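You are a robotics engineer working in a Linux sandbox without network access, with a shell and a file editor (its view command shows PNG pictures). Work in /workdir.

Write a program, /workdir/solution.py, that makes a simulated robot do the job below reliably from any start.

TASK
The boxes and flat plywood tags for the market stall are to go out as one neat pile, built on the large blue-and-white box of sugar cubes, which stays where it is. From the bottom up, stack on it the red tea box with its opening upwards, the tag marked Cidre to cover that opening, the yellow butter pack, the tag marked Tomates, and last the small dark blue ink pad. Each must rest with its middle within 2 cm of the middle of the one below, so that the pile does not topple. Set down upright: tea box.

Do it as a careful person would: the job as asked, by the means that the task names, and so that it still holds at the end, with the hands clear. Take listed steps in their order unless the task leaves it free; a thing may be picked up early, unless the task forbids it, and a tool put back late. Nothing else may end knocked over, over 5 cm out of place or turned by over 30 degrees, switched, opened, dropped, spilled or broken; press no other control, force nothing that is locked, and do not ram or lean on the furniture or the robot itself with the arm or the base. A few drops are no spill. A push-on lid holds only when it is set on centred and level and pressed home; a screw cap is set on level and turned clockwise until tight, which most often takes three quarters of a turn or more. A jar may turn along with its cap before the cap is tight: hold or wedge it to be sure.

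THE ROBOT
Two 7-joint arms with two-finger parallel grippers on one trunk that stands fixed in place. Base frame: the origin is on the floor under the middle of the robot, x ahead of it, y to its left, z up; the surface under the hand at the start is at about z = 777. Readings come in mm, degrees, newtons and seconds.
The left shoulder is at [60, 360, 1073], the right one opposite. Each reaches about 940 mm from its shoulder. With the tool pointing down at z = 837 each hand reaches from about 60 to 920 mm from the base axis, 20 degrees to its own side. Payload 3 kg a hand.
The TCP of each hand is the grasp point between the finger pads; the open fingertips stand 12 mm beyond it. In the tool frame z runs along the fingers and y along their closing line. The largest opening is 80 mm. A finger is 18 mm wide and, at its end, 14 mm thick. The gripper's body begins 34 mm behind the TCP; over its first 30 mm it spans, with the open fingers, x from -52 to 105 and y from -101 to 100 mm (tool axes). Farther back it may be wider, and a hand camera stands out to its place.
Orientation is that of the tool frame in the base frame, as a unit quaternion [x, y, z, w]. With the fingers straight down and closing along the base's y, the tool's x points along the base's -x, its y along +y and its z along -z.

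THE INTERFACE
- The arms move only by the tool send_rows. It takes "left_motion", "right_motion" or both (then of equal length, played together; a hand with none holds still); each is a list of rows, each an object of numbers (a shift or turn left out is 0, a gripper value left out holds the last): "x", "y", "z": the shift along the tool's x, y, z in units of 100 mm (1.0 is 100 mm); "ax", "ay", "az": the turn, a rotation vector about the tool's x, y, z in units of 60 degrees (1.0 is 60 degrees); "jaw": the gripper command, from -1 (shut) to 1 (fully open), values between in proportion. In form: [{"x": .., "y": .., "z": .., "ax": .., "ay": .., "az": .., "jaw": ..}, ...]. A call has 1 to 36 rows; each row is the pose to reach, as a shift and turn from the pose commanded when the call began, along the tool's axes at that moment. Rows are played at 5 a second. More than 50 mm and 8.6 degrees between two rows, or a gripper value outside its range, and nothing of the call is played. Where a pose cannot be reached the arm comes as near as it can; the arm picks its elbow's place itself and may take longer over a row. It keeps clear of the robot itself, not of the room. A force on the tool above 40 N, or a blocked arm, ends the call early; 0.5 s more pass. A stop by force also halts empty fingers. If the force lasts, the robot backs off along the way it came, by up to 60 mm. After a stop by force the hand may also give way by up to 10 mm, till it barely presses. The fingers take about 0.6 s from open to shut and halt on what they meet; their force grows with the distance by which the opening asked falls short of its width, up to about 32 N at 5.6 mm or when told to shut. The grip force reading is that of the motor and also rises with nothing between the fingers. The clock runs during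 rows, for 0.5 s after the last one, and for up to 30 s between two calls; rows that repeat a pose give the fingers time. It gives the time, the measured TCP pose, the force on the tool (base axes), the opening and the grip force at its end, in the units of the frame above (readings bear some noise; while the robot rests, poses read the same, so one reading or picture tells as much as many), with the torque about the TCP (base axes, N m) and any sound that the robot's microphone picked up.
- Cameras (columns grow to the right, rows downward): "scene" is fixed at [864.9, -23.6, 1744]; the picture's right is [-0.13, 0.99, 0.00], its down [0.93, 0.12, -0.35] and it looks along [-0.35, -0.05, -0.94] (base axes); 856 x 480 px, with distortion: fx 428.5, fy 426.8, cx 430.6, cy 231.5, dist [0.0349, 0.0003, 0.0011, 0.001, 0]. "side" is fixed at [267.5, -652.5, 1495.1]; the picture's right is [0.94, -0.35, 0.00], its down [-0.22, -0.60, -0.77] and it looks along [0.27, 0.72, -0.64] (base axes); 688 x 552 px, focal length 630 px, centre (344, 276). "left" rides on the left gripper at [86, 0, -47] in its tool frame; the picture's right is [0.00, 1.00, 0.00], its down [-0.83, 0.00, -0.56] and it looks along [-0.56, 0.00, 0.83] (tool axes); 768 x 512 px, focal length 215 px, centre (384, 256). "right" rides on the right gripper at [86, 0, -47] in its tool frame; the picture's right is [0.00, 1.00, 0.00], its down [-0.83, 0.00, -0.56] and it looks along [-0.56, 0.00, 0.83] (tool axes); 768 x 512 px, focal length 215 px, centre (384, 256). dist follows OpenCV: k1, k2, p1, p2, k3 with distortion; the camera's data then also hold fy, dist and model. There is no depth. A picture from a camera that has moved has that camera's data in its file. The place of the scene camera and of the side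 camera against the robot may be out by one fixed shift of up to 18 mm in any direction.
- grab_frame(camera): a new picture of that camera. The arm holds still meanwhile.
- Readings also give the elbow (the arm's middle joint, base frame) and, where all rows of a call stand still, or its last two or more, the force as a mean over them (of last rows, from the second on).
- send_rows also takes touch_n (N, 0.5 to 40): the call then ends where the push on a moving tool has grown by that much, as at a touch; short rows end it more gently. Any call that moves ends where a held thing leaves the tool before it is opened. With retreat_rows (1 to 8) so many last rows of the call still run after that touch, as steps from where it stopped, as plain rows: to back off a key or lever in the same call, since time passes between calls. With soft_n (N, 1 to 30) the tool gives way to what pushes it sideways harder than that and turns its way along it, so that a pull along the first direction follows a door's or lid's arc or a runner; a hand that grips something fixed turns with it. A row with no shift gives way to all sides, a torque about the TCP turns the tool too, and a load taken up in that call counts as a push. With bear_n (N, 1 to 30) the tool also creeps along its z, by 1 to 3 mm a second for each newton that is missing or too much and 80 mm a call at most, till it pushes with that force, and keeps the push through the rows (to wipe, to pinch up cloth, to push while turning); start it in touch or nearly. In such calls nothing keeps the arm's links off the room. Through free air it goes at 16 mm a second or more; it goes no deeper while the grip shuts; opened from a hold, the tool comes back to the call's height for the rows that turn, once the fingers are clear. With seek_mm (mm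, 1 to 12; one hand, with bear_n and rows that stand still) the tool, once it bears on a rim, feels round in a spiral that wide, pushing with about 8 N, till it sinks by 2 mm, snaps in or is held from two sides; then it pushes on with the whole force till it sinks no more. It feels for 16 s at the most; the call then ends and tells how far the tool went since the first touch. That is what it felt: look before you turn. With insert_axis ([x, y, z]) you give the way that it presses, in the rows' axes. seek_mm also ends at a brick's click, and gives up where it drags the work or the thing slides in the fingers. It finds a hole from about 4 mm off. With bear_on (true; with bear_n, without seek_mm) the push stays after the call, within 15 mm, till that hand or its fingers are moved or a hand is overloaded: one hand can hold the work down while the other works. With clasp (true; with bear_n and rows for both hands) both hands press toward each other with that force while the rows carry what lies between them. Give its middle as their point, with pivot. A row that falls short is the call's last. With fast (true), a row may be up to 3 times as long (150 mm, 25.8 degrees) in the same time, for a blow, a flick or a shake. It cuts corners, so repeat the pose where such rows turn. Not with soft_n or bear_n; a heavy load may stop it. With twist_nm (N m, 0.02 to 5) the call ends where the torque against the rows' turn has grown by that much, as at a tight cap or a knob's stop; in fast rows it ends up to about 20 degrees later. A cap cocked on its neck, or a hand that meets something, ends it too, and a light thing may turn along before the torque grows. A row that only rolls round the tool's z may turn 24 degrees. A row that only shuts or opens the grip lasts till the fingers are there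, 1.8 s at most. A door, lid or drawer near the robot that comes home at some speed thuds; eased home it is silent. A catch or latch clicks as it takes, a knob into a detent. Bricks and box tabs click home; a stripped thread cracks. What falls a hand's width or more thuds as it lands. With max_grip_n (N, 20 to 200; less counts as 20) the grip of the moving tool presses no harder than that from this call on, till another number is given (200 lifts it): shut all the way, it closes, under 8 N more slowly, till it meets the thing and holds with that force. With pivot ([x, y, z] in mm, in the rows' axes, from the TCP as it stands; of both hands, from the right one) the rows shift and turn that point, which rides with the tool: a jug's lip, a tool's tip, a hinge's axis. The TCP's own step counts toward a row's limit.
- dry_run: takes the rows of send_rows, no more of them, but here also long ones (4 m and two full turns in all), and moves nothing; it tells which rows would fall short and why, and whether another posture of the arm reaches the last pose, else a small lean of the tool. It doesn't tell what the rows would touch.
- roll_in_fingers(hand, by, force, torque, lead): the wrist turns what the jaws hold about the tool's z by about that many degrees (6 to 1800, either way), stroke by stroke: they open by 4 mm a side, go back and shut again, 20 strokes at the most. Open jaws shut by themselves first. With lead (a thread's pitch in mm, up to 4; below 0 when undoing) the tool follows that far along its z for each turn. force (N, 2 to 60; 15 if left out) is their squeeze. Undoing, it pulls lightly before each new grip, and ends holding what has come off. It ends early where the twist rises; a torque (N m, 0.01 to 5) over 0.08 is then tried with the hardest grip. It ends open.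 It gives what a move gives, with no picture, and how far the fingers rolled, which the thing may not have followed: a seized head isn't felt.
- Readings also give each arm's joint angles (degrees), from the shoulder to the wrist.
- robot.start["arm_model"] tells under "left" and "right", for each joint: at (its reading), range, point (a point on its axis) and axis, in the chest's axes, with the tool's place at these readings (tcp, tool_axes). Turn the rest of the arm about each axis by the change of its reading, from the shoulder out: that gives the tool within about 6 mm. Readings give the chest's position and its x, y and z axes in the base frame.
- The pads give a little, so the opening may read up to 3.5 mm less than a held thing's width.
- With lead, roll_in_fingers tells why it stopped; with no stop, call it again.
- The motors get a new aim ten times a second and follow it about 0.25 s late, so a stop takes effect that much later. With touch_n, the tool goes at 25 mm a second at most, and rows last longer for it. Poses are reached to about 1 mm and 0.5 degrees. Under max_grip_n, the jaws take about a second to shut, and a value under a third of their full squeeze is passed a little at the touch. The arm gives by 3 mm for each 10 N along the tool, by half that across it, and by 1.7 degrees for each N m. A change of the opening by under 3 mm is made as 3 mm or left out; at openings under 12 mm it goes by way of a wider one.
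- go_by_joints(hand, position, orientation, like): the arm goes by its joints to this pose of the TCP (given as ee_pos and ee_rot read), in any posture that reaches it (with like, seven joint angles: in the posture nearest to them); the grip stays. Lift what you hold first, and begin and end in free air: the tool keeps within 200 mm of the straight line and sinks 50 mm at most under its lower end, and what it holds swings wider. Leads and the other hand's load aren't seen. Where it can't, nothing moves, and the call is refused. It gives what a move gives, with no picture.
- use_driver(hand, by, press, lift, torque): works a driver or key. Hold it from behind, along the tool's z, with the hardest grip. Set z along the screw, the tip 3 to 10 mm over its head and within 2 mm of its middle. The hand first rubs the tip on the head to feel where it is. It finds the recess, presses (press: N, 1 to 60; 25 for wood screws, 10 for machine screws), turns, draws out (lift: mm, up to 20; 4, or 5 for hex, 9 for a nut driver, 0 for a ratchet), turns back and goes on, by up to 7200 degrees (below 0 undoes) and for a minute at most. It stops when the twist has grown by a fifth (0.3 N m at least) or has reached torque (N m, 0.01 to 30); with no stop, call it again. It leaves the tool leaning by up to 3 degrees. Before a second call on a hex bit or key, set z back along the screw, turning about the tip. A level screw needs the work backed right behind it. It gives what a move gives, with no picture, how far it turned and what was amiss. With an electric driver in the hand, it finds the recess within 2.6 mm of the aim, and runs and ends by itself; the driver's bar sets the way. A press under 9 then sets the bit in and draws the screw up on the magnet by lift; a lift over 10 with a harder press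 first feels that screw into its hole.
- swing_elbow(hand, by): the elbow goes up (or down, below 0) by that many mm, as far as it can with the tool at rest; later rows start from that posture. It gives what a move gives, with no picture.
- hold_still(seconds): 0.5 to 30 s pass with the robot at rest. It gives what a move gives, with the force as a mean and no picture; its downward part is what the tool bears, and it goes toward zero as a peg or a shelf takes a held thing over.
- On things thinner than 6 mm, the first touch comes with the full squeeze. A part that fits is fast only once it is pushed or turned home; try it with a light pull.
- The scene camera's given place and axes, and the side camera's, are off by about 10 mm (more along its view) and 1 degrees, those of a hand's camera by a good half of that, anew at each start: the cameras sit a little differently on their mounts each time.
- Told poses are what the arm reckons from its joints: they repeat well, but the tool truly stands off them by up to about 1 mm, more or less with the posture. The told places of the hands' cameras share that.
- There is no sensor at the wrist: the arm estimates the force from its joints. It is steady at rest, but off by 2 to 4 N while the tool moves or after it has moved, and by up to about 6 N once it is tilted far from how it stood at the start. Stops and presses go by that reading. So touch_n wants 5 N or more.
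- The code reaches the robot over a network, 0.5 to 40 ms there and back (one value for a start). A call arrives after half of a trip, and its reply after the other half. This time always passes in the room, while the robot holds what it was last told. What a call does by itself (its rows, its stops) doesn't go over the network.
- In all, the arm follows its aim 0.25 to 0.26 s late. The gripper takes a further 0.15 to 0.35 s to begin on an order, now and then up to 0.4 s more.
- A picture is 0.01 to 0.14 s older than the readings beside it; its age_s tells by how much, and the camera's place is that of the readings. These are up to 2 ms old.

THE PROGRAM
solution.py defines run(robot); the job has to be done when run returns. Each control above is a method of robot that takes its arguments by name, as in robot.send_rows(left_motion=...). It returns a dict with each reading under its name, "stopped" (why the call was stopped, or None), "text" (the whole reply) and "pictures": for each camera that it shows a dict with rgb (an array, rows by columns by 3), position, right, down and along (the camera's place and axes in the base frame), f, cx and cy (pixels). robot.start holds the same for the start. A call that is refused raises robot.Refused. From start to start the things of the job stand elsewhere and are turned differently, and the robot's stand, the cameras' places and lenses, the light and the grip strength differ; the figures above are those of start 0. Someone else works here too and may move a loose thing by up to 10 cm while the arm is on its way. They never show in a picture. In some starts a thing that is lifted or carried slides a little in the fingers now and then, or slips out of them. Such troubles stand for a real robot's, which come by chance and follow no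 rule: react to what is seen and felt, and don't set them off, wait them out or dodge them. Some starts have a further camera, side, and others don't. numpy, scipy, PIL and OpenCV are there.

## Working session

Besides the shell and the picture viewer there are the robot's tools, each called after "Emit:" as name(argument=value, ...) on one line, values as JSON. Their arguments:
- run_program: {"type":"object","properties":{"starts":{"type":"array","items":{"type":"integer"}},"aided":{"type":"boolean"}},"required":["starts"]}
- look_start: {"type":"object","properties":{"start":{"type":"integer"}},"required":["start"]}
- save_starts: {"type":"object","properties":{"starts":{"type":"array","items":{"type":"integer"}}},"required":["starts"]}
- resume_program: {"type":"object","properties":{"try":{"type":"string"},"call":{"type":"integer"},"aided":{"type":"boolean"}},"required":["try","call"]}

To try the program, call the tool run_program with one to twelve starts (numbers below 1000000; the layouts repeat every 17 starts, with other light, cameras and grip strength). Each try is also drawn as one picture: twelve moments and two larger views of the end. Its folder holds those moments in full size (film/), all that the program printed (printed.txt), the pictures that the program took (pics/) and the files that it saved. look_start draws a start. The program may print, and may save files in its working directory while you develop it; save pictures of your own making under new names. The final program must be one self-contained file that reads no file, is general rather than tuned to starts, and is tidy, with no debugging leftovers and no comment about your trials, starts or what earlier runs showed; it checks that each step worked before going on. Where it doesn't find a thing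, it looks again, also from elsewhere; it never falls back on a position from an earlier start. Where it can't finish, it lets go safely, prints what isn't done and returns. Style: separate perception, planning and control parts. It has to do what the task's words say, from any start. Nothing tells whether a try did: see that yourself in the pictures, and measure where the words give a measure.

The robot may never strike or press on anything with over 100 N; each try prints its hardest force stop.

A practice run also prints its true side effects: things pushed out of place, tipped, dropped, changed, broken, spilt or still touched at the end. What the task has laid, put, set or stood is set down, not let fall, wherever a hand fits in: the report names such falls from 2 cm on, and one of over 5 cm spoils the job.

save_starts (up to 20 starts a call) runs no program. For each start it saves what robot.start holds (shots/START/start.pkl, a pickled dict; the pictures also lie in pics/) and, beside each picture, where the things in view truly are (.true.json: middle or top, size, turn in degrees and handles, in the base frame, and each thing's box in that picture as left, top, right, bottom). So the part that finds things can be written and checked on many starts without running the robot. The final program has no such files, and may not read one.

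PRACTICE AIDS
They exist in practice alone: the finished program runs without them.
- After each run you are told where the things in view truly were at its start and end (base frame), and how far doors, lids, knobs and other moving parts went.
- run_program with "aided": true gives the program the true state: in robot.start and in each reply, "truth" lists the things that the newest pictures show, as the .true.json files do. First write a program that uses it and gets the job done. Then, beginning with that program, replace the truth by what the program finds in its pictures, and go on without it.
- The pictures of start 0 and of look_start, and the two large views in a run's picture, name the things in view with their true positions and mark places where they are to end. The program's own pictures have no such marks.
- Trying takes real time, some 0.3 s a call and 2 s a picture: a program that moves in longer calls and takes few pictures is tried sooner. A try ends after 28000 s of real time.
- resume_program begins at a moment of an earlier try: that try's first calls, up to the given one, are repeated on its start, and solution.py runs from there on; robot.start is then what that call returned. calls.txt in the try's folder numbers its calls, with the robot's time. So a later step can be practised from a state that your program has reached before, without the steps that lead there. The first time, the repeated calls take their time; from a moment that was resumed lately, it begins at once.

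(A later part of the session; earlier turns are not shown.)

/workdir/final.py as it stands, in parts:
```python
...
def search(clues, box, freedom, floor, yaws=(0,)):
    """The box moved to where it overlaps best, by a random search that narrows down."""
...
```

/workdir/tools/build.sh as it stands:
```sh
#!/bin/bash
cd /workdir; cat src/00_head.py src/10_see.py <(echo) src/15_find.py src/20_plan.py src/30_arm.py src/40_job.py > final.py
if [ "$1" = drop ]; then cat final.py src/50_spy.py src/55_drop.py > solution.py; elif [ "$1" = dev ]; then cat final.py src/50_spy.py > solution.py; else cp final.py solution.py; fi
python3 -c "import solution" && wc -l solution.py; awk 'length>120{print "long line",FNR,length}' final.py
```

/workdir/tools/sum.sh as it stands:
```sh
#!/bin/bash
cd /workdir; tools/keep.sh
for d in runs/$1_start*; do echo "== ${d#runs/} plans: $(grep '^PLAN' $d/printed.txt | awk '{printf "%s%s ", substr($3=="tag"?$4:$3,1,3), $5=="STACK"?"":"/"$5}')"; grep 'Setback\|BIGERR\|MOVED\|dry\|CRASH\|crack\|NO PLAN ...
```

Emit:
run_program(starts=[146,151,154,152], aided=true)

```text
start 146: the program ran to its end; ended at 296 s after 243 calls; force stops 0; side effects: none; picture: runs/042_start146/film.png
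truly, at the start (base frame, mm): tea box middle [737.0, 637.0, 825.0], turned -3.0 degrees; sugar box middle [488.0, 439.0, 813.0], turned 132.0 degrees; plywood crate tag middle [341.0, 196.0, 787.0], turned -3.0 degrees; butter pack middle [690.0, 284.0, 806.0], turned -3.0 degrees; plywood crate tag middle [534.0, 643.0, 787.0], turned -3.0 degrees; ink pad middle [595.0, 210.0, 793.0], turned -3.0 degrees; clothes peg middle [385.0, 799.0, 791.0], turned 27.0 degrees; clothes peg jaw middle [388.0, 790.0, 791.0], turned to -0.0 degrees (shut 0.0, open 17.0); clothes peg jaw middle [427.0, 743.0, 791.0], turned to -0.0 degrees (shut 0.0, open 17.0); clothes peg middle [431.0, 751.0, 791.0], turned -23.0 degrees; clothes peg jaw middle [449.0, 826.0, 791.0], turned to -0.0 degrees (shut 0.0, open 17.0); clothes peg middle [449.0, 835.0, 791.0], turned 7.0 degrees; clothes peg middle [479.0, 729.0, 791.0], turned 72.0 degrees; clothes peg jaw middle [487.0, 725.0, 791.0], turned to -0.0 degrees (shut 0.0, open 17.0); sink light switch middle [873.0, 118.0, 1127.0], turned to -0.0 degrees (shut 0.0, open 50.0)
truly, at the end (base frame, mm): tea box middle [488.0, 438.0, 879.0], turned -49.0 degrees; sugar box middle [488.0, 439.0, 813.0], turned 132.0 degrees; plywood crate tag middle [489.0, 440.0, 919.0], turned -48.0 degrees; butter pack middle [487.0, 442.0, 941.0], turned -49.0 degrees; plywood crate tag middle [489.0, 441.0, 962.0], turned -49.0 degrees; ink pad middle [489.0, 444.0, 970.0], turned -49.0 degrees; clothes peg jaw middle [388.0, 790.0, 791.0], turned to -0.0 degrees (shut 0.0, open 17.0); clothes peg middle [385.0, 799.0, 791.0], turned 27.0 degrees; clothes peg jaw middle [427.0, 743.0, 791.0], turned to -0.0 degrees (shut 0.0, open 17.0);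 clothes peg middle [431.0, 751.0, 791.0], turned -23.0 degrees; clothes peg middle [479.0, 729.0, 791.0], turned 72.0 degrees; clothes peg jaw middle [487.0, 725.0, 791.0], turned to -0.0 degrees (shut 0.0, open 17.0); clothes peg jaw middle [449.0, 826.0, 791.0], turned to -0.0 degrees (shut 0.0, open 17.0); clothes peg middle [449.0, 835.0, 791.0], turned 7.0 degrees
truly, parts that move: clothes peg jaw turns from 0 (shut) to 17 (open) degrees: -0 at the start, -0 to -0 on the way, -0 at the end; clothes peg jaw turns from 0 (shut) to 17 (open) degrees: -0 at the start, -0 to -0 on the way, -0 at the end; clothes peg jaw turns from 0 (shut) to 17 (open) degrees: -0 at the start, -0 to -0 on the way, -0 at the end; clothes peg jaw turns from 0 (shut) to 17 (open) degrees: -0 at the start, -0 to -0 on the way, -0 at the end; sink light switch turns from 0 (shut) to 50 (open) degrees: -0 at the start, -0 to -0 on the way, -0 at the end; brown door handle turns from 0 (shut) to 35 (open) degrees: -0 at the start, -0 to -0 on the way, -0 at the end

start 151: the program ran to its end; ended at 245 s after 199 calls; force stops 0; side effects: none; picture: runs/042_start151/film.png
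truly, at the start (base frame, mm): tea box middle [681.0, 687.0, 816.0], turned -3.0 degrees; sugar box middle [577.0, 536.0, 804.0], turned 94.0 degrees; plywood crate tag middle [418.0, 276.0, 778.0], turned -3.0 degrees; butter pack middle [514.0, 392.0, 797.0], turned -3.0 degrees; plywood crate tag middle [329.0, 531.0, 778.0], turned -3.0 degrees; ink pad middle [480.0, 106.0, 784.0], turned -3.0 degrees; sink light switch middle [863.0, 134.0, 1118.0], turned to -0.0 degrees (shut 0.0, open 50.0); brown door handle middle [874.0, -97.0, 1048.0], turned to -0.0 degrees (shut 0.0, open 35.0); ashtray middle [825.0, 176.0, 821.0], turned -3.0 degrees; clothes peg jaw middle [471.0, 747.0, 782.0], turned to -0.0 degrees (shut 0.0, open 17.0); clothes peg middle [463.0, 750.0, 782.0], turned 72.0 degrees; clothes peg jaw middle [411.0, 763.0, 782.0], turned to -0.0 degrees (shut 0.0, open 17.0); clothes peg middle [415.0, 771.0, 782.0], turned -23.0 degrees; clothes peg jaw middle [372.0, 810.0, 782.0], turned to -0.0 degrees (shut 0.0, open 17.0)
truly, at the end (base frame, mm): tea box middle [577.0, 538.0, 870.0], turned 94.0 degrees; sugar box middle [577.0, 536.0, 804.0], turned 94.0 degrees; plywood crate tag middle [578.0, 537.0, 910.0], turned 94.0 degrees; butter pack middle [578.0, 535.0, 931.0], turned 94.0 degrees; plywood crate tag middle [577.0, 535.0, 953.0], turned 94.0 degrees; ink pad middle [577.0, 533.0, 961.0], turned 94.0 degrees; clothes peg jaw middle [372.0, 810.0, 782.0], turned to -0.0 degrees (shut 0.0, open 17.0); clothes peg jaw middle [411.0, 763.0, 782.0], turned to -0.0 degrees (shut 0.0, open 17.0); clothes peg middle [368.0, 818.0, 782.0], turned 27.0 degrees; clothes peg middle [415.0, 771.0, 782.0], turned -23.0 degrees; clothes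 peg middle [463.0, 750.0, 782.0], turned 72.0 degrees; clothes peg jaw middle [471.0, 747.0, 782.0], turned to -0.0 degrees (shut 0.0, open 17.0); clothes peg jaw middle [432.0, 847.0, 782.0], turned to -0.0 degrees (shut 0.0, open 17.0); clothes peg middle [432.0, 856.0, 782.0], turned 7.0 degrees
truly, parts that move: sink light switch turns from 0 (shut) to 50 (open) degrees: -0 at the start, -0 to -0 on the way, -0 at the end; brown door handle turns from 0 (shut) to 35 (open) degrees: -0 at the start, -0 to -0 on the way, -0 at the end; clothes peg jaw turns from 0 (shut) to 17 (open) degrees: -0 at the start, -0 to -0 on the way, -0 at the end; clothes peg jaw turns from 0 (shut) to 17 (open) degrees: -0 at the start, -0 to -0 on the way, -0 at the end; clothes peg jaw turns from 0 (shut) to 17 (open) degrees: -0 at the start, -0 to -0 on the way, -0 at the end; clothes peg jaw turns from 0 (shut) to 17 (open) degrees: -0 at the start, -0 to -0 on the way, -0 at the end; clothes peg jaw turns from 0 (shut) to 17 (open) degrees: -0 at the start, -0 to -0 on the way, -0 at the end

start 154: the program ran to its end; ended at 484 s after 377 calls; force stops 0; side effects: none; picture: runs/042_start154/film.png
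truly, at the start (base frame, mm): tea box middle [769.0, 572.0, 810.0], turned -5.0 degrees; sugar box middle [334.0, 493.0, 798.0], turned -98.0 degrees; plywood crate tag middle [369.0, 183.0, 772.0], turned -5.0 degrees; butter pack middle [754.0, 365.0, 791.0], turned -5.0 degrees; plywood crate tag middle [574.0, 647.0, 772.0], turned -5.0 degrees; ink pad middle [390.0, 100.0, 778.0], turned -5.0 degrees; sink light switch middle [879.0, 59.0, 1112.0], turned to -0.0 degrees (shut 0.0, open 50.0); brown door handle middle [884.0, -172.0, 1043.0], turned to -0.0 degrees (shut 0.0, open 35.0); ashtray middle [842.0, 102.0, 815.0], turned -5.0 degrees; clothes peg jaw middle [447.0, 709.0, 776.0], turned to -0.0 degrees (shut 0.0, open 17.0); clothes peg middle [499.0, 694.0, 776.0], turned 70.0 degrees; clothes peg middle [452.0, 717.0, 776.0], turned -25.0 degrees; clothes peg jaw middle [507.0, 690.0, 776.0], turned to -0.0 degrees (shut 0.0, open 17.0); clothes peg jaw middle [410.0, 757.0, 776.0], turned to -0.0 degrees (shut 0.0, open 17.0); clothes peg middle [406.0, 766.0, 776.0], turned 25.0 degrees; clothes peg jaw middle [471.0, 792.0, 776.0], turned to -0.0 degrees (shut 0.0, open 17.0)
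truly, at the end (base frame, mm): tea box middle [333.0, 492.0, 864.0], turned -97.0 degrees; sugar box middle [333.0, 493.0, 798.0], turned -98.0 degrees; plywood crate tag middle [333.0, 492.0, 904.0], turned -97.0 degrees; butter pack middle [332.0, 490.0, 926.0], turned 83.0 degrees; plywood crate tag middle [333.0, 490.0, 947.0], turned 83.0 degrees; ink pad middle [333.0, 490.0, 955.0], turned 83.0 degrees; clothes peg middle [406.0, 766.0, 776.0], turned 25.0 degrees; clothes peg jaw middle [410.0, 757.0, 776.0], turned to -0.0 degrees (shut 0.0, open 17.0)
truly, parts that move: sink light switch turns from 0 (shut) to 50 (open) degrees: -0 at the start, -0 to -0 on the way, -0 at the end; brown door handle turns from 0 (shut) to 35 (open) degrees: -0 at the start, -0 to -0 on the way, -0 at the end; clothes peg jaw turns from 0 (shut) to 17 (open) degrees: -0 at the start, -0 to -0 on the way, -0 at the end; clothes peg jaw turns from 0 (shut) to 17 (open) degrees: -0 at the start, -0 to -0 on the way, -0 at the end; clothes peg jaw turns from 0 (shut) to 17 (open) degrees: -0 at the start, -0 to -0 on the way, -0 at the end; clothes peg jaw turns from 0 (shut) to 17 (open) degrees: -0 at the start, -0 to -0 on the way, -0 at the end; clothes peg jaw turns from 0 (shut) to 17 (open) degrees: -0 at the start, -0 to -0 on the way, -0 at the end

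start 152: the program ran to its end; ended at 284 s after 190 calls; force stops 0; side effects: none; picture: runs/042_start152/film.png
truly, at the start (base frame, mm): tea box middle [926.0, 107.0, 808.0], turned -38.0 degrees; sugar box middle [818.0, -22.0, 796.0], turned -132.0 degrees; plywood crate tag middle [593.0, 98.0, 770.0], turned -38.0 degrees; butter pack middle [640.0, -329.0, 789.0], turned -38.0 degrees; plywood crate tag middle [453.0, 48.0, 770.0], turned -38.0 degrees; ink pad middle [510.0, -247.0, 776.0], turned -38.0 degrees; sink light switch middle [783.0, -469.0, 1110.0], turned to -0.0 degrees (shut 0.0, open 50.0); ashtray middle [776.0, -412.0, 813.0], turned -38.0 degrees; brown door handle middle [660.0, -664.0, 1040.0], turned to -0.0 degrees (shut 0.0, open 35.0); clothes peg jaw middle [776.0, 306.0, 774.0], turned to -0.0 degrees (shut 0.0, open 17.0); clothes peg middle [812.0, 266.0, 774.0], turned 37.0 degrees; clothes peg jaw middle [817.0, 258.0, 774.0], turned to -0.0 degrees (shut 0.0, open 17.0); clothes peg middle [785.0, 310.0, 774.0], turned -58.0 degrees; clothes peg jaw middle [771.0, 367.0, 774.0], turned to -0.0 degrees (shut 0.0, open 17.0); clothes peg middle [773.0, 376.0, 774.0], turned -8.0 degrees; clothes peg jaw middle [842.0, 362.0, 774.0], turned to -0.0 degrees (shut 0.0, open 17.0)
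truly, at the end (base frame, mm): tea box middle [824.0, -21.0, 862.0], turned 18.0 degrees; sugar box middle [818.0, -22.0, 796.0], turned -132.0 degrees; plywood crate tag middle [822.0, -22.0, 902.0], turned 19.0 degrees; butter pack middle [822.0, -23.0, 924.0], turned 18.0 degrees; plywood crate tag middle [825.0, -21.0, 945.0], turned 18.0 degrees; ink pad middle [824.0, -22.0, 953.0], turned 17.0 degrees; sink light switch middle [783.0, -469.0, 1110.0], turned to -0.0 degrees (shut 0.0, open 50.0); brown door handle middle [660.0, -664.0, 1040.0], turned to -0.0 degrees (shut 0.0, open 35.0)
truly, parts that move: sink light switch turns from 0 (shut) to 50 (open) degrees: -0 at the start, -0 to -0 on the way, -0 at the end; brown door handle turns from 0 (shut) to 35 (open) degrees: -0 at the start, -0 to -0 on the way, -0 at the end; clothes peg jaw turns from 0 (shut) to 17 (open) degrees: -0 at the start, -0 to -0 on the way, -0 at the end; clothes peg jaw turns from 0 (shut) to 17 (open) degrees: -0 at the start, -0 to -0 on the way, -0 at the end; clothes peg jaw turns from 0 (shut) to 17 (open) degrees: -0 at the start, -0 to -0 on the way, -0 at the end; clothes peg jaw turns from 0 (shut) to 17 (open) degrees: -0 at the start, -0 to -0 on the way, -0 at the end; clothes peg jaw turns from 0 (shut) to 17 (open) degrees: -0 at the start, -0 to -0 on the way, -0 at the end
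```

```bash
cd /workdir && tools/sum.sh 042 8; python3 - <<'EOF'
import glob,re
for f in sorted(glob.glob('runs/042*/printed.txt')):
    T=open(f).read(); floor=float(re.search(r'COUNTER.*\[(.*?)\]',T)[1] or 0)
    for part in T.split('\nPLAN')[1:]:
        if ' tag ' not in part.split('\n')[0]: continue
        seq=[]
        for m in re.finditer(r'n=(\d+) \[.*?, .*?, (.*?)\] F=\[.*?, .*?, (.*?)\] w=(\S+) g=(\S+)',part):
            z=float(m[2])-12-floor
            if z<8: seq.append('%.1f/%.0f'%(z,float(m[3]))+('G%s'%m[5] if float(m[5])>3 else ''))
            elif seq: break
        print(f[14:17],part.split()[2],*seq)
EOF
tools/build.sh
```

```text
== 042_start146 plans: Tom/REMOVE tea Cid but Tom ink 
== 042_start151 plans: tea Cid but Tom ink 
== 042_start152 plans: tea Cid but Tom ink 
== 042_start154 plans: ink/PUSH tea Cid but but/PUSH but/PUSH but/PUSH but but Tom ink 
  dry left hand would fall short: row 10, 11 (row 10: joint 2, 7 at its end (1 is at the shoulder); short by 9.0 mm and 38.0 degrees; anothe
  dry left hand would fall short: row 10, 11 (row 10: joint 2, 7 at its end (1 is at the shoulder); short by 11.0 mm and 40.0 degrees; anoth
  dry left hand would fall short: row 10, 11 (row 10: joint 2, 7 at its end (1 is at the shoulder); short by 9.0 mm and 40.0 degrees; anothe
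  dry left hand would fall short: row 11, 12 (row 11: joint 2, 7 at its end (1 is at the shoulder); short by 9.0 mm and 39.0 degrees; anothe
  dry left hand would fall short: row 10, 11 (row 10: joint 2, 7 at its end (1 is at the shoulder); short by 10.0 mm and 37.0 degrees; anoth
  dry left hand would fall short: row 11, 12 (row 11: joint 2, 7 at its end (1 is at the shoulder); short by 10.0 mm and 41.0 degrees; anoth
  dry left hand would fall short: row 10, 11 (row 10: joint 2, 7 at its end (1 is at the shoulder); short by 9.0 mm and 38.0 degrees; anothe
  dry left hand would fall short: row 11, 12 (row 11: joint 2, 7 at its end (1 is at the shoulder); short by 9.0 mm and 40.0 degrees; anothe
146 Tomates 3.3/2 5.4/2 5.4/2 1.3/2 1.3/2G18.3
146 Cidre 3.6/2 5.3/1 5.3/1 1.9/1 0.8/1 0.9/1 0.9/1G19.0
146 Tomates 3.5/0 4.8/-1 4.8/-0 0.7/-0 1.8/-1 0.6/-1 1.8/-1 1.7/-1 0.4/0 0.5/0G18.8
151 Cidre 2.9/-0 5.3/-1 5.3/-1 1.1/1 1.1/1 0.2/1 0.2/0G17.2
151 Tomates 3.4/-1 4.7/-2 4.6/-2 0.8/-2 0.7/-2G16.8
152 Cidre 4.9/-1 7.7/0 7.2/-1 3.0/-1 3.0/-1G17.9
152 Tomates 5.0/2 7.0/1 7.0/0 2.7/0 2.7/0G16.5
154 Cidre 3.4/-0 5.4/-1 5.4/-1 1.4/-1 1.4/-1G21.2
154 Tomates 3.2/-0 4.6/-0 4.7/-0 1.0/0 0.7/0G21.2
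2134 solution.py
```

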